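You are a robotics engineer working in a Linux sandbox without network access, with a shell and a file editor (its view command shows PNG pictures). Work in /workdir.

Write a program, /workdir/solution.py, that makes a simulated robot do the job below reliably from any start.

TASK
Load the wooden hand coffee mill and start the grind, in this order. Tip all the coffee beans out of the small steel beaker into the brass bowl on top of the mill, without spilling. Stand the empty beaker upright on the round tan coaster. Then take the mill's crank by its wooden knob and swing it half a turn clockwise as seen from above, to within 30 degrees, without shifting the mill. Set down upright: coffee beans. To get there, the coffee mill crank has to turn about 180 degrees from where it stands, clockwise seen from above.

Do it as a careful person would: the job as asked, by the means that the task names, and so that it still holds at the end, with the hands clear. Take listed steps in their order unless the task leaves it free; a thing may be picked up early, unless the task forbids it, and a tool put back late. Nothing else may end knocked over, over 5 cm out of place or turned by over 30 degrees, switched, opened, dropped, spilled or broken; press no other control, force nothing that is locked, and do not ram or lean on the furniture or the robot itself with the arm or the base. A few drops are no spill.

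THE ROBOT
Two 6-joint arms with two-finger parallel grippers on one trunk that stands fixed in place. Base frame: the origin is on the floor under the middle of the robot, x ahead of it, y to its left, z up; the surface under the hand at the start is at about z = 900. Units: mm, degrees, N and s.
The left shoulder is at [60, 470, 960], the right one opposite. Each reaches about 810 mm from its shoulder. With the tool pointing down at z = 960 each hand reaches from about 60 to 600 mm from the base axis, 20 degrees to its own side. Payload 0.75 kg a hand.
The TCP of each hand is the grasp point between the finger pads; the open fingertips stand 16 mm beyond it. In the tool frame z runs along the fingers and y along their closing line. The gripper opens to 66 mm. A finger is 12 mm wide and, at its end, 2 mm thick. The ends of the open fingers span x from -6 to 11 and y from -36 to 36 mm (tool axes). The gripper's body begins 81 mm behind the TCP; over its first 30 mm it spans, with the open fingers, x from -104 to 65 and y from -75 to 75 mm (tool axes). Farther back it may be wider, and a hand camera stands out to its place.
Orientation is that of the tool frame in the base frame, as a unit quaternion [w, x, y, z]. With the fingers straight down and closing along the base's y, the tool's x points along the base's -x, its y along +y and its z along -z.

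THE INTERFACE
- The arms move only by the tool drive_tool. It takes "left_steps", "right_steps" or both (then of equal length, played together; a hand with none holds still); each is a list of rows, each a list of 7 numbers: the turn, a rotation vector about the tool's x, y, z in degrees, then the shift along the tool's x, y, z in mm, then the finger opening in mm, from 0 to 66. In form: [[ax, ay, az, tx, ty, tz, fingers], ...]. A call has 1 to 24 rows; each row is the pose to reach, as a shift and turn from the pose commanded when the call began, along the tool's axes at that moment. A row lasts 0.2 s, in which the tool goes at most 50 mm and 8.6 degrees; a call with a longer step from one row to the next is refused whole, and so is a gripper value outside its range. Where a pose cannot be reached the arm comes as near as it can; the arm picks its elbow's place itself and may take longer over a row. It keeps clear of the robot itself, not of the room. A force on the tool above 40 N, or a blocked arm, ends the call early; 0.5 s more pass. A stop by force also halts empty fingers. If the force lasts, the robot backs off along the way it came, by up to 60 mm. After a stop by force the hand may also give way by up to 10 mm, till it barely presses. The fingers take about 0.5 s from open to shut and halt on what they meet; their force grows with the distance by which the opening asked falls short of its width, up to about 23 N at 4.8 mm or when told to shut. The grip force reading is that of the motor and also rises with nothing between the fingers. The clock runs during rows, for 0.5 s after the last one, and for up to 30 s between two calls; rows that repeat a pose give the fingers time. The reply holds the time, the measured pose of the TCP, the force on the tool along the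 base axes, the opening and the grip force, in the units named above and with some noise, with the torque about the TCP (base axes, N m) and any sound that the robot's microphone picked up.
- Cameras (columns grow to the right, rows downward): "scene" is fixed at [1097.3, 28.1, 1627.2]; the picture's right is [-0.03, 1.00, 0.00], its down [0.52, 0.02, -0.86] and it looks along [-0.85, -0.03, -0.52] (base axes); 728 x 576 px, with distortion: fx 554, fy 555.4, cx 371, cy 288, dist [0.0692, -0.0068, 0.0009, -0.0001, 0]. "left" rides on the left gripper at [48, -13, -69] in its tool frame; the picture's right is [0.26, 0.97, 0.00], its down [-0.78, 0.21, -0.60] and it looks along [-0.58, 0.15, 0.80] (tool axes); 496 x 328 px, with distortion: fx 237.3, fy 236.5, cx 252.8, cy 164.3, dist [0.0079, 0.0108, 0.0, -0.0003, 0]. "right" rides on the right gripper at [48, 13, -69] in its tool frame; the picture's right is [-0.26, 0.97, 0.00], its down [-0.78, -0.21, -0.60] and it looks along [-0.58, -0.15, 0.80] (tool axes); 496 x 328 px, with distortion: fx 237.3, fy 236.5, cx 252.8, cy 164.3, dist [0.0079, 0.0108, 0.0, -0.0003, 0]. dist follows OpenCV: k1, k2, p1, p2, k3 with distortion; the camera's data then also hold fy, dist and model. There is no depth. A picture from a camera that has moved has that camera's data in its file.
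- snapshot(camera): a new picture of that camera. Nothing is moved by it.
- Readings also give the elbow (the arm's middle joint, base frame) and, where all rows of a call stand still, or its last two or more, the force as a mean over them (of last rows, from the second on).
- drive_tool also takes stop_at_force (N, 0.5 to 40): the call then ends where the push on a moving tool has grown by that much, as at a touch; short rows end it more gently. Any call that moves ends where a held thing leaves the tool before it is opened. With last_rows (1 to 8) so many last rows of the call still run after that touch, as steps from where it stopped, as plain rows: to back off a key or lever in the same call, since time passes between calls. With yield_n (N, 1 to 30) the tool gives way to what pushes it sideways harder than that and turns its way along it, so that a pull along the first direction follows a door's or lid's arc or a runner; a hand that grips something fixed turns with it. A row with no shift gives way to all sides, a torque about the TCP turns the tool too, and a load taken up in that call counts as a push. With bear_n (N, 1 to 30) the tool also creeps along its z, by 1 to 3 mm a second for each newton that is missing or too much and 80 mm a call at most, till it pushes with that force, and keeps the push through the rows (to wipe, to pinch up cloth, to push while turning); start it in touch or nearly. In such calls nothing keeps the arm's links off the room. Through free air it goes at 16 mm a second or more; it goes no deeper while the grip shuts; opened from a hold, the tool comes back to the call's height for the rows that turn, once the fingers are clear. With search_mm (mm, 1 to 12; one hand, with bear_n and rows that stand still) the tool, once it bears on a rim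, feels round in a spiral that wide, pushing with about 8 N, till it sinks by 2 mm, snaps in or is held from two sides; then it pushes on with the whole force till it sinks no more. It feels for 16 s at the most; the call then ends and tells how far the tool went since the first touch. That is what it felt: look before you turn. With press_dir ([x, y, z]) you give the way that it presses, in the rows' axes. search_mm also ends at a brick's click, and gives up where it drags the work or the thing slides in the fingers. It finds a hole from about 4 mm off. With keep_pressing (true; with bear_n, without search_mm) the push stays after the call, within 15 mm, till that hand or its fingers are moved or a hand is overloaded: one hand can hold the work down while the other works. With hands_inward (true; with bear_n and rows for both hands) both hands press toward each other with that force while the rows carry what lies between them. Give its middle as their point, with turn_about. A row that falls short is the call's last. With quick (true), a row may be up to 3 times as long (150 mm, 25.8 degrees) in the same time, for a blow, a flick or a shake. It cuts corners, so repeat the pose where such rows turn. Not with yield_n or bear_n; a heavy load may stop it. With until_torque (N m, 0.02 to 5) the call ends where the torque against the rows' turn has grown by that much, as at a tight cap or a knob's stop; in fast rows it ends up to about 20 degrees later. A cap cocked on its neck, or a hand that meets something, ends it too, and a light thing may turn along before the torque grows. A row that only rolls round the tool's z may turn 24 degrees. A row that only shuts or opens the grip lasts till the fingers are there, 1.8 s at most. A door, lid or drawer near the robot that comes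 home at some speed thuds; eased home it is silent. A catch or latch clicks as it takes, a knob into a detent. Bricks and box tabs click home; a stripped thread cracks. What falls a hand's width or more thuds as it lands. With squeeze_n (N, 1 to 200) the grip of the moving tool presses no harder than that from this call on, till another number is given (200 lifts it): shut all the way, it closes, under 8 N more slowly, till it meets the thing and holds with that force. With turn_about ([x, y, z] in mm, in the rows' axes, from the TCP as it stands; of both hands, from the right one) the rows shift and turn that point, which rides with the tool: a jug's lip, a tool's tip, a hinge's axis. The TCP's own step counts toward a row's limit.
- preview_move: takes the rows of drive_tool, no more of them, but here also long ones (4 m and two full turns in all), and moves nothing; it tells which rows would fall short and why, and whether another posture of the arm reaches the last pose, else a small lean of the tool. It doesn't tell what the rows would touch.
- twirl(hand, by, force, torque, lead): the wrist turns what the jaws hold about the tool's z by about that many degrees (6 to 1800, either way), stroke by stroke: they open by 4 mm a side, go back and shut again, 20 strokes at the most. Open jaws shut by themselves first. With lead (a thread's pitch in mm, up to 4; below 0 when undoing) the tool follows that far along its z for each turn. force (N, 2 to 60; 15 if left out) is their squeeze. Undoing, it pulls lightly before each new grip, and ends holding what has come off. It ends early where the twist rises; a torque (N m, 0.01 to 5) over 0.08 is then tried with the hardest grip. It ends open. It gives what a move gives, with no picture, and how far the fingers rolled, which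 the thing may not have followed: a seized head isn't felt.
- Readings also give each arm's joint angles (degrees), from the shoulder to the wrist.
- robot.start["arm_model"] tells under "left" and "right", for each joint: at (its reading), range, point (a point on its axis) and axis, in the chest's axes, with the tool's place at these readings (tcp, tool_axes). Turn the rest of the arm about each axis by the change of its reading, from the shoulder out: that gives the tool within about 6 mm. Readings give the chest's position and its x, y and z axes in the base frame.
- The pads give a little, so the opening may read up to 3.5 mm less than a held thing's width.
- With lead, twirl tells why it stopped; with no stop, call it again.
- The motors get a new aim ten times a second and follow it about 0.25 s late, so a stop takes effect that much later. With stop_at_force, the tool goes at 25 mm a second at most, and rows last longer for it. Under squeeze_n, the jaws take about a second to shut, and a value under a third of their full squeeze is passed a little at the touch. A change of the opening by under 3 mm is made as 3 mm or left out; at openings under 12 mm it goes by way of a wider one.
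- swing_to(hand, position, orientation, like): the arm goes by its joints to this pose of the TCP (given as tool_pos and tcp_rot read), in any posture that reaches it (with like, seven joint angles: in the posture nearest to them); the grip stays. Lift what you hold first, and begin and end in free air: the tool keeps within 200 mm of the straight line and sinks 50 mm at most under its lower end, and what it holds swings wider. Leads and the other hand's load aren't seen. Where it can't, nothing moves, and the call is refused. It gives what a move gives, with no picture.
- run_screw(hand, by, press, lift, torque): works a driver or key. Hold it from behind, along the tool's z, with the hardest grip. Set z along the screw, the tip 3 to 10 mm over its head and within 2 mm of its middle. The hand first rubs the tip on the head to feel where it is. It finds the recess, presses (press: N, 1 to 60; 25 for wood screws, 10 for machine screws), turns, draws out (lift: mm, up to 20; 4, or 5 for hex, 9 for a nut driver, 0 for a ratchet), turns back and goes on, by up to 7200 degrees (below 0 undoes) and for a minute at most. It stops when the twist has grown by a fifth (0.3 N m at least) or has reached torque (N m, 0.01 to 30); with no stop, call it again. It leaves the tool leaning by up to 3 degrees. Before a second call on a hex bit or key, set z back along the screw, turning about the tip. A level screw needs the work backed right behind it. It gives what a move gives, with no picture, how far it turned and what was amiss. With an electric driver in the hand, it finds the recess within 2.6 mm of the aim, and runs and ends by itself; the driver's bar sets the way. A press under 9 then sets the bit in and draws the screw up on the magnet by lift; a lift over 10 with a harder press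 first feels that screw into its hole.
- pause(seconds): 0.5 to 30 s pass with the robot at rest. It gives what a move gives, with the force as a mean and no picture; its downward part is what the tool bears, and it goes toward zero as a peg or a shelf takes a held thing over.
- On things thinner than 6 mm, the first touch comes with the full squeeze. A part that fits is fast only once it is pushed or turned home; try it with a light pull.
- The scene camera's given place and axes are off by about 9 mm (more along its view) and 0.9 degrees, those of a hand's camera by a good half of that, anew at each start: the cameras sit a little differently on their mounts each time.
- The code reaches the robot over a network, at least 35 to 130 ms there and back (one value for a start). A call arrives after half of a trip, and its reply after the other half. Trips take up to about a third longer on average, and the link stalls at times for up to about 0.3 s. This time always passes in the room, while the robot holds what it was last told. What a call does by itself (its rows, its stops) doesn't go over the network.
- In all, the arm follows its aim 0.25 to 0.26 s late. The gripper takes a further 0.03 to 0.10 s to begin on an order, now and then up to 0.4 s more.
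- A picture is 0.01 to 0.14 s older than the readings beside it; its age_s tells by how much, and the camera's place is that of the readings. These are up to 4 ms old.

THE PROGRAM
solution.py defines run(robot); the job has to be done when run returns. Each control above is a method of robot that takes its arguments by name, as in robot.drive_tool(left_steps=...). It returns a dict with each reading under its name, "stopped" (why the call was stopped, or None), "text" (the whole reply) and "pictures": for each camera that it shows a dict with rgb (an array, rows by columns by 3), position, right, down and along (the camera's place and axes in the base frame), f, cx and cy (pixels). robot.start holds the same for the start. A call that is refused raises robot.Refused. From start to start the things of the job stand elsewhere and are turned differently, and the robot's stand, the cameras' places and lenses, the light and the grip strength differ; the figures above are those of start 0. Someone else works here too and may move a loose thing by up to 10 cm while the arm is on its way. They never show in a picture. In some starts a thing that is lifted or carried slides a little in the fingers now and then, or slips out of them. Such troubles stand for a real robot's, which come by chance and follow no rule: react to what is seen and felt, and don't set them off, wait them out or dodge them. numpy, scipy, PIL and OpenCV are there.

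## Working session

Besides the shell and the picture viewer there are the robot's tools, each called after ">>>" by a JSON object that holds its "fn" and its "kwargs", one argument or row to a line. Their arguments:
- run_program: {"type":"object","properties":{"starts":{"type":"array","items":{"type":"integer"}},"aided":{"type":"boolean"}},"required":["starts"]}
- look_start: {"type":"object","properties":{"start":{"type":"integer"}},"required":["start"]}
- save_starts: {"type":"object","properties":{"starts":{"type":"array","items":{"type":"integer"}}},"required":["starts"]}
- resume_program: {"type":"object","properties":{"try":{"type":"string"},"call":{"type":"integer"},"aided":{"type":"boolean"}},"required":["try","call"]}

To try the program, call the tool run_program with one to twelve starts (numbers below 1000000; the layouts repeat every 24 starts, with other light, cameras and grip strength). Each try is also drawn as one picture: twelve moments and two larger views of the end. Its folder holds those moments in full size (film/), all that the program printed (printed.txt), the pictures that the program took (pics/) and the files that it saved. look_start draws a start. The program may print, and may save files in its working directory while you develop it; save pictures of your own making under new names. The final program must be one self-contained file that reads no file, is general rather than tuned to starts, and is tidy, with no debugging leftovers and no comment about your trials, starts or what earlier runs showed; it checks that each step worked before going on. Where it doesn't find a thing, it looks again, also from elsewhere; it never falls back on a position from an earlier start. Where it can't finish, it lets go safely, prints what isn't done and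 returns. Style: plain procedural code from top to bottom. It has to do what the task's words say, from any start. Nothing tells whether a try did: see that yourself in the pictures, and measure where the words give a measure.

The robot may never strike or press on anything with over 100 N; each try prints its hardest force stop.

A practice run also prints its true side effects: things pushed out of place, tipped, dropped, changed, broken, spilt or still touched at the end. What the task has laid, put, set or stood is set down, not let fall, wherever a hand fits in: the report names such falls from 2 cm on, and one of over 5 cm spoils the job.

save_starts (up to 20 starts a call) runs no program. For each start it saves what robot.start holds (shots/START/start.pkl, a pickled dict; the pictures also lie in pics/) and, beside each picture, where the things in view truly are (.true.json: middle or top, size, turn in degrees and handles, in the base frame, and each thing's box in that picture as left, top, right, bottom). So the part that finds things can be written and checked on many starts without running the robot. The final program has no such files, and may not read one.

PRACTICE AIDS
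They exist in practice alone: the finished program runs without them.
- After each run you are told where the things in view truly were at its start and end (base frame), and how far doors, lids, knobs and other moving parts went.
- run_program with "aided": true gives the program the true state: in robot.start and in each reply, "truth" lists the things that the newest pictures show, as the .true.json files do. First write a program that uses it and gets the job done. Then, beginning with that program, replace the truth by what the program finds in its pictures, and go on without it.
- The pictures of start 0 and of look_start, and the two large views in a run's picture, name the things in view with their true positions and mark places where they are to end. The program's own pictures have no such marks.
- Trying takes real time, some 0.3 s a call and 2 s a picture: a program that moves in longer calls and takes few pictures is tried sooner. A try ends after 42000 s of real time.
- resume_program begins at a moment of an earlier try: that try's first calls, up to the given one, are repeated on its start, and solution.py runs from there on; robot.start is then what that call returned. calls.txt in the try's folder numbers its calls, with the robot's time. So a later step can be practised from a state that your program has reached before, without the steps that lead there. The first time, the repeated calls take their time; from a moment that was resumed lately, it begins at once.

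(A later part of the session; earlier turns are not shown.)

View /tmp/a122.png

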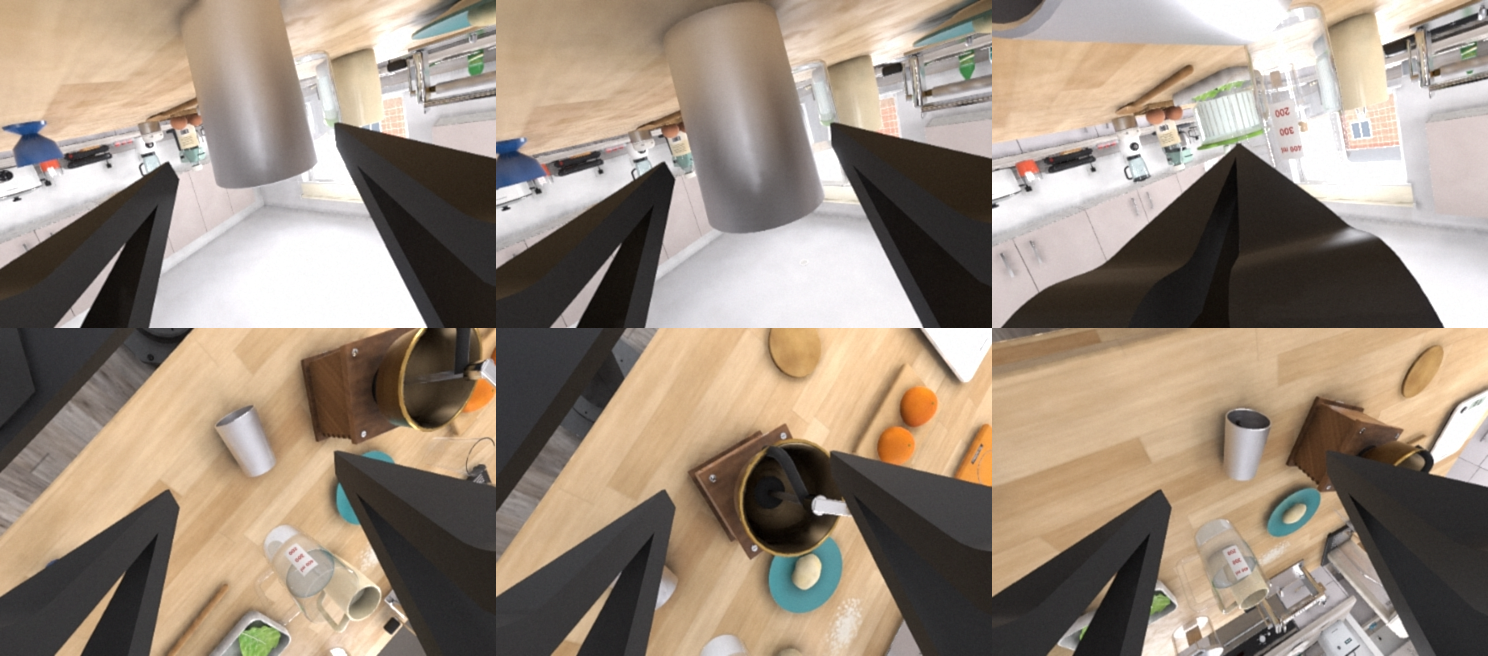

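```bash
cd /workdir && cp -r src /tmp/src_027 && cp solution.py /tmp/solution_027.py && cat src/c_vision.py
```

```text
# ---------------------------------------------------------------- pictures

def make_view(picture):
    """A picture with its lens; `rot` turns base axes into the camera's right, down and along."""
    left, _, right = np.linalg.svd(np.array([picture["right"], picture["down"], picture["along"]], float))
    rgb = np.asarray(picture["rgb"], np.float32)[..., :3]
    return SimpleNamespace(
        rot=left @ right, eye=np.array(picture["position"], float), centre=np.array([picture["cx"], picture["cy"]]),
        focal=np.array([picture["f"], picture.get("fy", picture["f"])]), dist=np.array(picture.get("dist", [0.0] * 5)),
        image=cv2.GaussianBlur(rgb, (0, 0), 0.55) / 140, fingers=np.zeros(rgb.shape[:2], np.float32))


def project(view, points):
    local = (points - view.eye) @ view.rot.T
    depth = np.maximum(local[..., 2], 1.0)
    x, y = local[..., 0] / depth, local[..., 1] / depth
    k1, k2, p1, p2, k3 = view.dist
    r2 = np.minimum(x * x + y * y, 3)
    gain = 1 + r2 * (k1 + r2 * (k2 + r2 * k3))
    bent = np.stack([x * gain + 2 * p1 * x * y + p2 * (r2 + 2 * x * x),
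                     y * gain + 2 * p2 * x * y + p1 * (r2 + 2 * y * y)], -1)
    return bent * view.focal + view.centre


def sample(image, pixels):
    """The image's channels at pixels of shape (n, ..., 2)."""
    where = pixels.astype(np.float32).reshape(len(pixels), -1, 2)
    values = cv2.remap(image, where, None, cv2.INTER_LINEAR, borderMode=cv2.BORDER_REPLICATE)
    return values.reshape(pixels.shape[:-1] + (-1,))


def in_picture(view, pixels):
    inside = ((pixels > 3) & (pixels < np.array(view.fingers.shape[::-1]) - 4)).all(-1)
    return inside & (sample(view.fingers, pixels)[..., 0] < 0.5)


def edge_normals(view, points, tangents, outward):
    """The pixels of edge points, and unit vectors across the edge there that point outward."""
    pixels = project(view, points)
    along = unit(project(view, points + 0.2 * tangents) - pixels)
    across = np.stack([along[..., 1], -along[..., 0]], -1)
    sign = ((project(view, points + 0.2 * outward) - pixels) * across).sum(-1, keepdims=True)
    return pixels, np.where(sign < 0, -across, across)


def find_edges(view, pixels, normals, polarity, reach):
    """Along each normal, the offset of the likeliest edge and its strength from 0 to 1.

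    Polarity 1 asks for an edge that gets brighter outward, -1 for one that gets darker, 0 for any.
    """
    steps = np.arange(-reach - 1, reach + 1.1, 0.5)
    line = pixels[:, None] + steps[:, None] * normals[:, None]
    aside = (normals[:, ::-1] * [1, -1])[:, None]
    profile = sum(sample(view.image, line + k * aside) for k in (-1, 0, 1)) / 3
    change = profile[:, 2:] - profile[:, :-2]
    slope = np.where(polarity[:, None] == 0, np.linalg.norm(change, axis=2), polarity[:, None] * change.sum(2) * 0.58)
    middle = slope[:, 1:-1]
    peaks = (middle >= slope[:, :-2]) & (middle > slope[:, 2:])
    merit = peaks * np.sqrt(np.maximum(middle, 0)) * np.exp(-(steps[2:-2] / reach) ** 2)
    best, row = merit.argmax(1) + 1, np.arange(len(pixels))
    before, top, after = (slope[row, best + k] for k in (-1, 0, 1))
    between = np.clip(0.5 * (before - after) / np.minimum(before - 2 * top + after, -1e-6), -1, 1)
    return steps[best + 1] + 0.5 * between, np.clip(top / 0.1, 0, 1) * (merit.max(1) > 0)


def robust_step(misfit, value, weights, prior, reach):
    """Lowers the weighted misfit in pixels plus the prior's pull to zero; gives the value and its information."""
    scale = max(0.5, reach / 4)
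    for _ in range(3):
        now = misfit(value)
        slopes = np.stack([(misfit(value + step) - now) / 0.01 for step in 0.01 * np.eye(len(value))], 1)
        weighted = slopes * (weights / (1 + (now / scale) ** 2) / (2 * scale) ** 2)[:, None]
        information = slopes.T @ weighted + prior
        value = value - np.linalg.solve(information, weighted.T @ now + prior @ value)
    return value, information


def finger_edges(width):
    """Points, tangents and outward directions along the outline of the two fingers, in the tool's frame."""
    lines = [((8.75, 0, 16), (-0.96, -0.08, 15.85), Z, np.linspace(0.25, 0.75, 6)),
             ((-0.96, -0.08, 15.85), (-15.5, 3.96, -24), -Y, np.linspace(0.08, 1, 14)),
             ((8.75, 2.06, 16), (16.8, 19.4, -24), Z, np.linspace(0.08, 0.7, 14))]
    edges = []
    for mirror in ([1, 1, 1], [1, -1, 1]):
        for a, b, outward, shares in lines:
            a, b = (np.array([a, b]) + width / 2 * Y) * mirror
            edges += [(a + share * (b - a), unit(b - a), outward * mirror) for share in shares]
    return np.array(edges).transpose(1, 0, 2)


def find_mount(picture, reply, hand):
    """A hand camera's place and rotation in the tool's frame, from the fingers in its picture."""
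    view, (pos, rot) = make_view(picture), read_pose(reply, hand)
    eye, axes, plain = rot.T @ (view.eye - pos), view.rot @ rot, view.image
    points, tangents, outward = finger_edges(reply[f"{hand}_width"])
    prior, shadows_lifted, fits = np.diag(np.array([0.5] * 3 + [4.5] * 3) ** -2), 0.5 * np.log(plain + 0.1), []

    def mounted(error):
        view.eye, view.rot = eye + error[3:], axes @ turn(error[:3])
        return view

    for guess in np.stack(grid([-5, 5], [-5, 5], [-6, 0, 6]), 1):
        error = np.r_[0, 0, 0, guess]
        for reach in (30, 20, 12, 8, 5, 3, 2, 2):
            view.image = shadows_lifted if reach > 3 else plain
            pixels, normals = edge_normals(mounted(error), points, tangents, outward)
            offset, strength = find_edges(view, pixels, normals, np.ones(len(points)), reach)
            error, _ = robust_step(lambda e: ((project(mounted(e), points) - pixels) * normals).sum(1) - offset,
                                   error, strength, prior, reach)
        mounted(error)
        quality = np.mean((np.abs(offset) < 1) & (strength > 0.2))
        fits.append(SimpleNamespace(eye=view.eye, rot=view.rot, quality=quality))
    return max(fits, key=lambda each: each.quality)


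def finger_mask(view, mount, width):
    lens = SimpleNamespace(**{**vars(view), "eye": mount.eye, "rot": mount.rot})
    corners = np.array([(8.75, 0, 16), (8.75, 2, 16), (-1, 0, 16), (-24, 6.5, -48), (22, 30, -48), (22, 6, -48)])
    mask = np.zeros_like(view.fingers)
    for mirror in ([1, 1, 1], [1, -1, 1]):
        cv2.fillConvexPoly(mask, cv2.convexHull(project(lens, (corners + width / 2 * Y) * mirror).astype(np.int32)), 1)
    return cv2.dilate(mask, np.ones((7, 7)))


def camera_pose(w, view, x=None):
    """A camera's place and rotation, as the filter has them."""
    x = w.x if x is None else x
    error = x[AT[f"{view.camera} lens"]]
    if view.camera == "scene":
        return view.given.eye + error[3:], view.given.rot @ turn(error[:3])
    pos, rot = tool_pose(w, view.camera, x)
    mount, tilt, tips = w.mounts[view.camera], turn(error), 10 * Z
    return pos + rot @ (tips + tilt @ (mount.eye - tips)), mount.rot @ (rot @ tilt).T


def snapshot(w, camera):
    """A new picture, with the arms at rest; the joints' errors may have changed with the posture since the last."""
    w.reply = w.robot.pause(seconds=0.6)
    for hand in HANDS:
        q, at = read_joints(w.reply, hand), AT[f"{hand} joints"]
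        moved = np.abs(q - w.pictured[hand])
        drift = min(np.linalg.norm(moved) / 100, 1.5) + 0.03
        w.cov[at, at] += np.diag(JOINT_DRIFT ** 2 * drift + np.minimum(moved / 2, JOINT_PLAY) ** 2)
        w.pictured[hand] = q
    picture = w.robot.snapshot(camera=camera)["pictures"][camera]
    view = make_view(picture)
    view.camera, view.given = camera, SimpleNamespace(eye=view.eye, rot=view.rot)
    if camera not in ("scene", w.holder):
        view.fingers = finger_mask(view, w.mounts[camera], w.reply[f"{camera}_width"])
    view.eye, view.rot = camera_pose(w, view)
    return view


# ---------------------------------------------------------------- outlines of the things

def box_edges(solid, eye):
    _, half, low, _, high = solid
    edges, shares = [], np.linspace(-0.9, 0.9, 10)[:, None]
    for angle in (0, 90, 180, 270):
        face, along = toward(angle), toward(angle + 90)
        seen = eye @ face > half
        for height, cap_seen in ((low, eye[2] < low), (high, eye[2] > high)):
            if seen or cap_seen:
                edges.append((half * (face + shares * along) + height * Z, along, face, 0))
        if seen != (eye @ along > half):
            edges.append((half * (face + along) + np.arange(low + 5, high, 8)[:, None] * Z, Z, face, 0))
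    return edges


def cone_edges(solid, eye, ends):
    _, r0, low, r1, high = solid
    flare = (r1 - r0) / (high - low)
    radius_at_eye, edges = r0 + flare * (eye[2] - low), []
    around = toward(np.arange(0, 360, 7.5 if r0 > 20 else 15))
    for end, radius, height, cap_seen in (("foot", r0, low, eye[2] < low), ("top", r1, high, eye[2] > high)):
        out = around[(around @ eye > radius_at_eye) != cap_seen]
        if end in ends:
            edges.append((radius * out + height * Z, np.cross(Z, out), out, 0))
    if abs(radius_at_eye) < np.hypot(eye[0], eye[1]):
        heights = np.arange(low + 2.5, high, 4 if r0 > 20 else 2)[:, None]
        for side in (-1, 1):
            out = toward(azimuth(eye) + side * np.degrees(np.arccos(radius_at_eye / np.hypot(eye[0], eye[1]))))
            edges.append(((r0 + flare * (heights - low)) * out + heights * Z, unit(flare * out + Z), out, 0))
    return edges


def rim_edges(rim, eye, focal):
    """The two sides of a thin bright rim; blur keeps them about a pixel from its middle at least."""
    radius, height, half = rim
    out = toward(np.arange(0, 360, 6))
    middle, tangent = radius * out + height * Z, np.cross(Z, out)
    across = unit(np.cross(eye - middle, tangent))
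    across *= np.sign((across * out).sum(1, keepdims=True) + 1e-9)
    half = np.hypot(half, 0.75 * np.linalg.norm(eye - height * Z) / focal)
    return [(middle - half * across, tangent, across, 1), (middle + half * across, tangent, across, -1)]


def disc_edges(eye):
    """The coaster's top face; where its dark side shows, the picture gets darker outward."""
    out = toward(np.arange(0, 360, 7.5))
    side_seen = out @ eye > COASTER_RADIUS + 0.2 * eye[2]
    return [(COASTER_RADIUS * out + COASTER_HEIGHT * Z, np.cross(Z, out), out, -1 * side_seen[:, None])]


def blocked(points, eye, solid):
    """Whether a solid stands between each point and the eye."""
    kind, r0, low, r1, high = solid
    flare = (r1 - r0) / (high - low)
    faces = toward(np.arange(0, 360, 90 if kind == "box" else 15)) - flare * Z
    limits = np.r_[np.full(len(faces), r0 - flare * low), high, -low] - 0.9
    faces = np.vstack([faces, Z, -Z])
    rate = (eye - points) @ faces.T + 1e-9
    crossing = (limits - points @ faces.T) / rate
    return np.where(rate < 0, crossing, 0).max(-1) < np.where(rate > 0, crossing, 1).min(-1)


def outline(name, eye, focal):
    """Points, tangents, outward directions and polarities of a thing's edges, seen from an eye in its frame."""
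    edges, rims = [], []
    open_top = name in RIMS and unit(eye - RIMS[name][1] * Z)[2] > 0.15
    if open_top:
        rims = rim_edges(RIMS[name], eye, focal)
    for solid in SOLIDS[name]:
        ends = solid[0] + (" top" if name == "cup" and not open_top else "")
        edges += box_edges(solid, eye) if solid[0] == "box" else cone_edges(solid, eye, ends)
    if name == "coaster":
        edges = disc_edges(eye)
    if name == "crank" and eye[2] > 100:
        along = np.arange(-60, -10, 3)[:, None] * X + (CRANK_TOP - KNOB_MIDDLE) * Z
        edges += [(along + 6 * side * Y, X, side * Y, -1) for side in (-1, 1)]
    points, tangents, outward, polarity = (
        np.vstack([np.broadcast_to(edge[k], edge[0].shape) for edge in rims + edges]) for k in range(4))
    hidden = np.any([blocked(points, eye, solid) for solid in SOLIDS[name]], 0)
    hidden[:sum(len(rim[0]) for rim in rims)] = False
    return points[~hidden], tangents[~hidden], outward[~hidden], polarity[~hidden, 0]


def in_sight(w, camera, eye, name, points):
    """Whether points of a thing are seen past the other things and the arms."""
    seen = np.ones(points.shape[:-1], bool)
    for other in sorted(w.known - {name, "coaster"}):
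        foot, rot = thing_pose(w, other)
        for solid in SOLIDS[other]:
            seen &= ~blocked((points - foot) @ rot, (eye - foot) @ rot, solid)
    for hand in HANDS:
        if hand != camera:
            for centre, radius in zip(*arm_balls(hand, true_joints(w, hand), w.reply[f"{hand}_width"])):
                seen &= to_rod(centre, points, eye, radius) > 0
    return seen


def seen_outline(w, view, name, foot, rot):
    """The part of a thing's outline that the picture can show, relative to its foot, and its share of the whole."""
    points, tangents, outward, polarity = outline(name, (view.eye - foot) @ rot, view.focal[0])
    points, tangents, outward = points @ rot.T, tangents @ rot.T, outward @ rot.T
    seen = in_picture(view, project(view, foot + points)) & in_sight(w, view.camera, view.eye, name, foot + points)
    return points[seen], tangents[seen], outward[seen], polarity[seen], seen.mean()


# ---------------------------------------------------------------- fitting, searching and the filter

def pose_slopes(w, view, name, x):
    """How a thing's turn and shift against the camera change with the filter's state."""
    def relative(state):
        eye, axes = camera_pose(w, view, state)
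        foot, rot = thing_pose(w, name, state)
        return (axes @ (foot - eye)) @ view.rot, view.rot.T @ axes @ rot

    foot, rot = relative(x)
    parts = [f"{view.camera} lens", f"{view.camera} joints", name, "mill" if name == "crank" else name]
    parts += [f"{w.holder} joints", "grasp"] if name == "cup" and w.holder else []
    slopes = np.zeros((6, len(x)))
    for part in set(parts) & set(AT):
        for k in range(AT[part].start, AT[part].stop):
            moved_foot, moved_rot = relative(x + 0.01 * (np.arange(len(x)) == k))
            slopes[:, k] = np.r_[turn_vector(moved_rot @ rot.T), moved_foot - foot] / 0.01
    return slopes


def edge_field(view, blur):
    """For each pixel the brightness slope, and the direction of the colour edge as a doubled angle."""
    soft = cv2.GaussianBlur(view.image, (0, 0), blur)
    slope_x, slope_y = (cv2.Sobel(soft, cv2.CV_32F, dx, 1 - dx, scale=1 / 8) for dx in (1, 0))
    field = np.dstack([part.sum(2) for part in (slope_x, slope_y, slope_x ** 2 - slope_y ** 2, 2 * slope_x * slope_y)])
    size = np.sqrt(np.hypot(field[..., 2], field[..., 3]))[..., None] + 0.025
    return field / np.dstack([1.7 * size, 1.7 * size, size ** 2, size ** 2])


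def match(view, field, name, feet, rots):
    """How well the picture's edges suit a thing's outline in each of some poses near each other."""
    rots = np.broadcast_to(rots, (len(feet), 3, 3))
    middle, rot = feet.mean(0), rots[len(rots) // 2]
    edges = outline(name, (view.eye - middle) @ rot, view.focal[0])
    points, tangents, outward, polarity = (part[edges[3] >= 0] for part in edges)
    nx, ny = edge_normals(view, middle + points @ rot.T, tangents @ rot.T, outward @ rot.T)[1].T
    pixels = project(view, feet[:, None] + points @ inverse(rots))
    gx, gy, along, askew = np.moveaxis(sample(field, pixels), -1, 0)
    suits = np.where(polarity > 0, gx * nx + gy * ny, along * (nx * nx - ny * ny) + askew * 2 * nx * ny)
    return (suits * in_picture(view, pixels)).mean(1)


def refine(w, view, name, pose, error, prior, reaches):
    """Improves the turn and shift of a thing's pose by the picture's edges, sought within ever fewer pixels."""
    foot, rot = pose
    for reach in reaches:
        turned = turn(error[:3])
        points, tangents, outward, polarity, share = seen_outline(w, view, name, foot + error[3:], turned @ rot)
        if len(points) < 15:
            return SimpleNamespace(quality=0.0, share=0.0, surprise=0.0, error=0 * error, information=prior)
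        pixels, normals = edge_normals(view, foot + error[3:] + points, tangents, outward)
        offset, strength = find_edges(view, pixels, normals, polarity, reach)
        points = points @ turned

        def misfit(e):
            return ((project(view, foot + e[3:] + points @ turn(e[:3]).T) - pixels) * normals).sum(1) - offset

        error, information = robust_step(misfit, error, strength, prior, reach)
    return SimpleNamespace(quality=np.mean(np.minimum(2 * strength, 1) * np.exp(-(misfit(error) / 0.9) ** 2)),
                           share=share, surprise=error @ prior @ error, error=error, information=information)


def swivelled(view, name, pose, error, prior):
    """A rim fits however the rest is turned about it: gives the likeliest such turn and shift."""
    foot, rot = pose
    turns = error[:3] + np.stack(grid(np.arange(-4, 5), np.arange(-4, 5), np.arange(-14, 15, 2) * (name == "mill")), 1)
    rim = RIMS[name][1] * rot[:, 2]
    errors = np.unique(np.hstack([turns, error[3:] + turn(error[:3]) @ rim - turn(turns) @ rim]), axis=0)
    scores = match(view, edge_field(view, 0.9), name, foot + errors[:, 3:], turn(errors[:, :3]) @ rot)
    return errors[np.argmax(scores - 0.003 * (errors @ prior * errors).sum(1))]


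def credit(result):
    return result.quality - 0.003 * result.surprise


def fit(w, view, name, x, cov, guess=None):
    """Fits a thing's outline, from its place in the state x or in a guess. Gives the new state and how well it fits."""
    view.eye, view.rot = camera_pose(w, view, x)
    pose, slopes = thing_pose(w, name, x), pose_slopes(w, view, name, x)
    ray = pose[0] - view.eye
    spread = slopes @ cov @ slopes.T + np.diag([0.3] * 3 + [0.4] * 3) ** 2
    spread[3:, 3:] += np.outer(ray, ray) * 0.005 ** 2
    prior, error = np.linalg.inv(spread), np.zeros(6) if guess is None else slopes @ (guess - x)
    blur = np.sqrt(np.trace(spread[3:, 3:])) * view.focal[0] / max(np.linalg.norm(ray), 100) * (guess is None)
    result = refine(w, view, name, pose, error, prior, [r for r in (10, 8, 6, 4) if r < 2.5 * blur + 2] + [3, 2, 2])
    if name in RIMS and result.quality > 0.3:
        error = swivelled(view, name, pose, result.error, prior)
        result = max(result, refine(w, view, name, pose, error, prior, [3, 2, 2]), key=credit)
    gain = cov @ slopes.T @ prior
    result.x = x + gain @ result.error
    result.cov = cov - gain @ (spread - np.linalg.inv(result.information)) @ gain.T
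    return result


def reset(x, cov, part, value, sigma):
    """The filter's state with one part set anew."""
    x, cov, at = x.copy(), cov.copy(), AT[part]
    x[at], cov[at, :], cov[:, at] = value, 0, 0
    cov[at, at] = np.diag(np.square(sigma))
    return x, cov


def colours(view, points):
    """Median brightness, blueness and greenness (as logarithms) at groups of points of shape (n, m, 3)."""
    red, green, blue = np.moveaxis(np.log(sample(view.image, project(view, points)) + 0.06), -1, 0)
    return np.moveaxis(np.median([(red + green) / 2, blue - red, green - red], axis=-1), 0, -1)


def looks_like(view, name, feet):
    """From 0 to 1, how well the colours at these places suit a thing that stands there."""
    ring = toward(np.arange(0, 360, 30))
    spots = np.stack(grid(np.arange(280, 620, 20), np.arange(-350, 350, 20), [TABLE]), 1)
    spots = spots[in_picture(view, project(view, spots))]
    if len(spots) < 10:
        return np.ones(len(feet))
    table = colours(view, spots[:, None])
    table = np.median(table[table[:, 0] >= np.percentile(table[:, 0], 45)], 0)

    def shade(radius, height):
        return (colours(view, feet[:, None] + radius * ring + height * Z) - table).T

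    def above(value, low, high):
        return np.clip((value - low) / (high - low), 0, 1)

    if name == "mill":
        light, blue, _ = shade(45, 70)
        return above(-light, 0.05, 0.3) * above(-blue - table[1], 0.05, 0.2)
    if name == "cup":
        light, blue, green = shade(17, CUP_HEIGHT)
        return above(-light, 0.1, 0.4) * above(0.45 - np.abs(blue + table[1]) - np.abs(green + table[2]), 0, 0.15)
    (light, blue, green), (_, blue_around, _) = shade(38, COASTER_HEIGHT), shade(60, 0)
    return above(blue_around - blue, 0.02, 0.1) * above(light, -0.9, -0.6) * above(green, -0.3, -0.18)


def distinct(scores, places, count, apart):
    """The best few places that are not too near a better one."""
    chosen = []
    for place in np.asarray(places)[np.argsort(scores)[::-1][:300]]:
        if len(chosen) < count and all(np.linalg.norm((place - other)[:2]) > apart for other in chosen):
            chosen.append(place)
    return chosen


def fit_nearby(w, view, name, reach):
    """The best fit of a thing that has stayed in its place, though the arms' errors may show it some way off."""
    view.eye, view.rot = camera_pose(w, view)
    foot, rot = thing_pose(w, name)
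    ray = foot + MIDDLE[name] * rot[:, 2] - view.eye
    side = unit(np.cross(Z, ray))
    axes = np.array([side, np.cross(unit(ray), side), unit(ray)])
    across = np.arange(-reach, reach + 1, max(3 * np.linalg.norm(ray) / view.focal[0], 1.2))
    offsets = np.stack(grid(across, across, np.arange(-15, 16, 5)), 1)
    scores = match(view, edge_field(view, 1.6), name, foot + offsets @ axes, rot)
    if name == "crank":
        face = np.stack(grid([-8, 0, 8], [-12, -4, 4, 12], [0]), 1)
        red, _, blue = np.log(sample(view.image, project(view, foot + (offsets[:, None] + face) @ axes)) + 0.06).T
        scores -= (red - blue > 0.15).mean(0) < 0.9
    slopes = pose_slopes(w, view, name, w.x)[3:]
    gain = w.cov @ slopes.T @ np.linalg.inv(slopes @ w.cov @ slopes.T + 0.01 * np.eye(3))
    guesses = [None] + [w.x + gain @ (offset @ axes) for offset in distinct(scores, offsets, 3, 5)]
    result = max((fit(w, view, name, w.x, w.cov, guess) for guess in guesses), key=credit)
    result.quality *= result.surprise < 30 and result.share > 0.35
    return result


def likely_places(view, name, low, high):
    """The few places (x, y, yaw) in a rectangle of the table where a thing's outline suits the picture best."""
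    distance = np.linalg.norm(np.r_[(low + high) / 2, TABLE + 50] - view.eye)
    step = np.clip(3 * distance / view.focal[0], 3, 5)
    field, scores, places = edge_field(view, 0.5 * step * view.focal[0] / distance), [], []
    for corner in zip(*grid(np.arange(low[0], high[0], 60), np.arange(low[1], high[1], 60))):
        feet = np.stack(grid(np.arange(0, 60, step), np.arange(0, 60, step), [TABLE]), 1) + [*corner, 0]
        feet = feet[in_picture(view, project(view, feet + SOLIDS[name][-1][4] / 2 * Z)) & (feet[:, :2] <= high).all(1)
                    & (np.linalg.norm(feet + MIDDLE[name] * Z - view.eye, axis=1) > 80 + MIDDLE[name] / 4)]
        feet = feet[looks_like(view, name, feet) > 0.3] if len(feet) else feet
        for yaw in (np.arange(-45, 45, 9) if name == "mill" else [0]) if len(feet) else []:
            score = match(view, field, name, feet, about(Z, yaw))
            scores.append(score.max())
            places.append([*feet[score.argmax(), :2], yaw])
    return distinct(scores, places, 4, 12)


def search(w, view, name, low, high):
    """The best fit of a thing that may stand anywhere in a rectangle of the table."""
    view.eye, view.rot = camera_pose(w, view)
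    best = SimpleNamespace(quality=0.0, share=0.0, surprise=0.0)
    for x, y, yaw in likely_places(view, name, low, high):
        raised = COASTER_HEIGHT * ("coaster" in w.known and np.linalg.norm(w.x[AT["coaster"]] - [x, y]) < 35)
        yaw += 90 * round((w.x[AT["mill"]][2] - yaw) / 90)
        value, sigma = {"mill": ([x, y, yaw], [25, 25, 6]), "cup": ([x, y, raised], [20, 20, 1]),
                        "coaster": ([x, y], [20, 20])}[name]
        result = fit(w, view, name, *reset(w.x, w.cov, name, value, sigma))
        if result.share > 0.45:
            result.quality *= looks_like(view, name, np.array([[x, y, TABLE]]))[0] ** 0.3
            best = max(best, result, key=credit)
    return best
```

```bash
cd /workdir && cat src/d_look.py; cat build.sh; ls dev; cat kin.sh
```

```text
# ---------------------------------------------------------------- looking

def adopt(w, name, result, leniency=0.0):
    """Takes a fit into the filter if it is good."""
    if result.quality < GOOD_FIT[name] - leniency:
        return False
    w.x, w.cov = result.x, result.cov
    w.known.add(name)
    return True


def loosen(w, name, sigma):
    """Trusts one part of the state less, so that the next picture measures it afresh."""
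    w.cov[AT[name], AT[name]] += sigma ** 2 * np.eye(len(PRIOR[name]))


def sight(w, hand, view, name, reach):
    """Measures a thing at a hand, allowing for a jolt of that arm's joints if the picture fits clearly better so."""
    steady = fit_nearby(w, view, name, reach)
    loosen(w, f"{hand} joints", 1.2)
    jolted = fit_nearby(w, view, name, reach)
    return adopt(w, name, jolted if jolted.quality > steady.quality + 0.1 else steady)


def find_crank(w, view):
    """Finds the crank from above, where its steel arm is a bright stripe across the dark bowl."""
    view.eye, view.rot = camera_pose(w, view)
    angles = np.arange(0, 360, 2.0)
    middle = thing_pose(w, "mill")[0] + CRANK_TOP * Z + toward(angles)[:, None] * np.arange(13, 46, 2)[:, None]
    on, left, right = (sample(view.image, project(view, middle + side * toward(angles + 90)[:, None]))[..., 2]
                       for side in (0, -11, 11))
    contrast = np.mean(on - np.maximum(left, right), 1)
    contrast = np.mean([np.roll(contrast, k) for k in (-2, -1, 0, 1, 2)], 0)
    angle = angles[contrast.argmax()]
    rival = max(contrast[np.abs(wrap(angles - angle)) > 25].max(), 0.08)
    result = fit(w, view, "crank", *reset(w.x, w.cov, "crank", angle, [4]))
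    result.quality = contrast.max() / (contrast.max() + rival) * (result.share > 0.25)
    return adopt(w, "crank", result)


def find_bridge(w, view):
    """Tells from which of the mill's four sides the dark iron bridge reaches over the brass bowl."""
    view.eye, view.rot = camera_pose(w, view)
    sides = np.arange(0, 360, 90)
    rays = toward(w.x[AT["mill"]][2] + sides)[:, None] * np.linspace(18, 44, 12)[:, None]
    light, blue, _ = colours(view, thing_pose(w, "mill")[0] + rays + 180 * Z).T
    w.x[AT["bridge"]] = sides[np.argmax(blue - 0.2 * light)]


def observe(w, view, name):
    """Measures a thing that stands on the table: where it was, or near by if it fits clearly better there."""
    view.eye, view.rot = camera_pose(w, view)
    foot, rot = thing_pose(w, name)
    if seen_outline(w, view, name, foot, rot)[4] < 0.4:
        return False
    result = fit_nearby(w, view, name, 20)
    moved = search(w, view, name, foot[:2] - 130, foot[:2] + 130)
    if moved.quality * min(moved.share / max(result.share, 0.1), 1) > result.quality + 0.1:
        result = moved
    found = adopt(w, name, result)
    if found and name == "mill" and np.linalg.norm(thing_pose(w, name)[0] - foot) > 25:
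        w.known.discard("crank")
    return found


def look(w, hand, target, elevation, distance, heading=None):
    """Takes a picture of a point from about this elevation, distance and heading, with a free line of sight."""
    mount, now = w.mounts[hand], aimed_joints(w, hand)
    ray = unit(np.array([0, -0.22, 1])) @ mount.rot
    align = about(unit(np.cross(ray, Z)), np.degrees(np.arccos(ray[2])))
    facing, steeper, roll, farther = grid(azimuth(target - SHOULDER[hand]) + np.arange(-105, 106, 15),
                                          [-24, -16, -8, 0, 8], np.arange(0, 360, 30), [0, 45, 90, 180])
    frame = pointing(facing, elevation + steeper, roll)
    eyes, rot = target - (distance + farther)[:, None] * frame[..., 2], frame @ align
    q = joint_path(hand, (eyes - rot @ mount.eye)[:, None], rot[:, None])
    gap = clearance(w, hand, q[:, 0])
    aside = 0.02 * np.abs(facing - facing.mean()) if heading is None else 0.2 * np.abs(wrap(facing - heading))
    merit = (np.minimum(gap, 45) - 200 * (gap < 15) - awkwardness(q) - 0.5 * np.abs(steeper) - 0.06 * farther - aside
             - 0.02 * np.abs(np.nan_to_num(q[:, 0]) - now).sum(1))
    around = target + 40 * np.vstack([0 * Z, toward(np.arange(0, 360, 60))])
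    few = np.argsort(-merit)[:150]
    hidden = [1 - in_sight(w, hand, eyes[k], "mill" if target[2] > TABLE + 100 else "cup", around).mean() for k in few]
    best = few[np.argmax(merit[few] - 60 * np.array(hidden))]
    if gap[best] < 15:
        raise Stuck(f"the {hand} hand finds no place to look from")
    travel(w, hand, q[best, 0])
    return snapshot(w, hand)


def middle_of(w, name):
    return thing_pose(w, name)[0] + MIDDLE[name] * Z


def find(w, name, trust_scene=True):
    """Searches the whole table for a thing: with the scene camera, then with the hands' cameras from above."""
    w.known.discard(name)
    if trust_scene and adopt(w, name, search(w, snapshot(w, "scene"), name, *WORK_AREA)):
        return
    spots = [("left", 400, 180), ("left", 430, 0), ("right", 400, -280), ("right", 430, -50), ("left", 480, 330)]
    for elevation in (70, 50):
        for hand, x, y in spots if name != "cup" else spots[2:] + spots[:2]:
            spot = np.array([x, y, TABLE])
            if hand != w.holder:
                view = look(w, hand, spot, elevation, 380)
                found = adopt(w, name, search(w, view, name, spot[:2] - 190, spot[:2] + 190))
                rest(w, hand)
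                if found:
                    return
    raise Stuck(f"the {name} is nowhere to be seen")


def inspect(w, hand, name, elevation, distance):
    """Looks at a thing from near by until it is seen where it is expected; gives that picture."""
    for attempt in range(6):
        target = middle_of(w, name)
        heading = azimuth(target - SHOULDER[hand]) + (-40, 40)[attempt % 2] if attempt else None
        view = look(w, hand, target, elevation, distance + 15 * attempt, heading)
        if observe(w, view, name):
            if np.linalg.norm(middle_of(w, name) - target) < 50:
                return view
        elif attempt % 2:
            rest(w, hand)
            find(w, name, trust_scene=attempt == 1)
    raise Stuck(f"the {name} cannot be made out")


def inspect_mill(w, hand):
    """Measures the mill, its crank and its bridge from above."""
    for elevation, distance in ((72, 270), (60, 300), (84, 300), (50, 270)):
        view = inspect(w, hand, "mill", elevation, distance)
        if find_crank(w, view):
            find_bridge(w, view)
            if w.crank_goal is None:
                w.crank_goal = w.x[AT["crank"]][0] - w.x[AT["mill"]][2] - 180
            return view
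    raise Stuck("the crank cannot be made out")


def rest(w, hand):
    travel(w, hand, w.arms[hand].home)


def calibrate(w, hand):
    """Finds how a hand's camera sits on its mount, against another background if the fingers do not stand out."""
    for waist in (-10, 10, -20, 20):
        if w.mounts[hand].quality > 0.8:
            return
        swing(w, hand, w.arms[hand].home + [waist, 0, 0, 0, 0, 0])
        w.reply = w.robot.pause(seconds=0.6)
        mount = find_mount(w.robot.snapshot(camera=hand)["pictures"][hand], w.reply, hand)
        w.mounts[hand] = max(w.mounts[hand], mount, key=lambda each: each.quality)


def survey(w):
    """Finds whatever is not known, with the scene camera first and then from near by."""
    for name in ("mill", "cup", "coaster"):
        if name not in w.known:
            find(w, name)
    if "crank" not in w.known:
        hand = OTHER[w.holder or "right"]
        if not observe(w, inspect_mill(w, hand), "coaster") and hand == "left":
            inspect(w, hand, "coaster", 60, 260)
        rest(w, hand)
#!/bin/bash
# ./build.sh            -> the plain program;  ./build.sh dev [extra.py] -> with logging
cd /workdir
if [ "$1" = dev ]; then cat src/*.py $2 dev/z_log.py > solution.py; else cat src/*.py > solution.py; fi
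python -m py_compile solution.py && wc -l solution.py
base.py
e1.py
e2.py
e3.py
hold.py
kin.py
kinsim.py
multi.py
off.py
show.py
sum.py
t1.py
t10.py
t11.py
t12.py
t13.py
t14.py
t15.py
t16.py
t17.py
t18.py
t19.py
t2.py
t20.py
t21.py
t22.py
t23.py
t24.py
t25.py
t26.py
t27.py
t28.py
t29.py
t3.py
t30.py
t31.py
t32.py
t33.py
t34.py
t35.py
t4.py
t5.py
t6.py
t7.py
t8.py
t9.py
vis0.py
x_crank.py
x_play.py
x_var.py
z_log.py
cd /workdir; (python dev/kinsim.py 0 12 $@ > /tmp/k1 2>&1 & python dev/kinsim.py 12 24 $@ > /tmp/k2 2>&1; wait); cat /tmp/k1 /tmp/k2 | cut -c1-330
```

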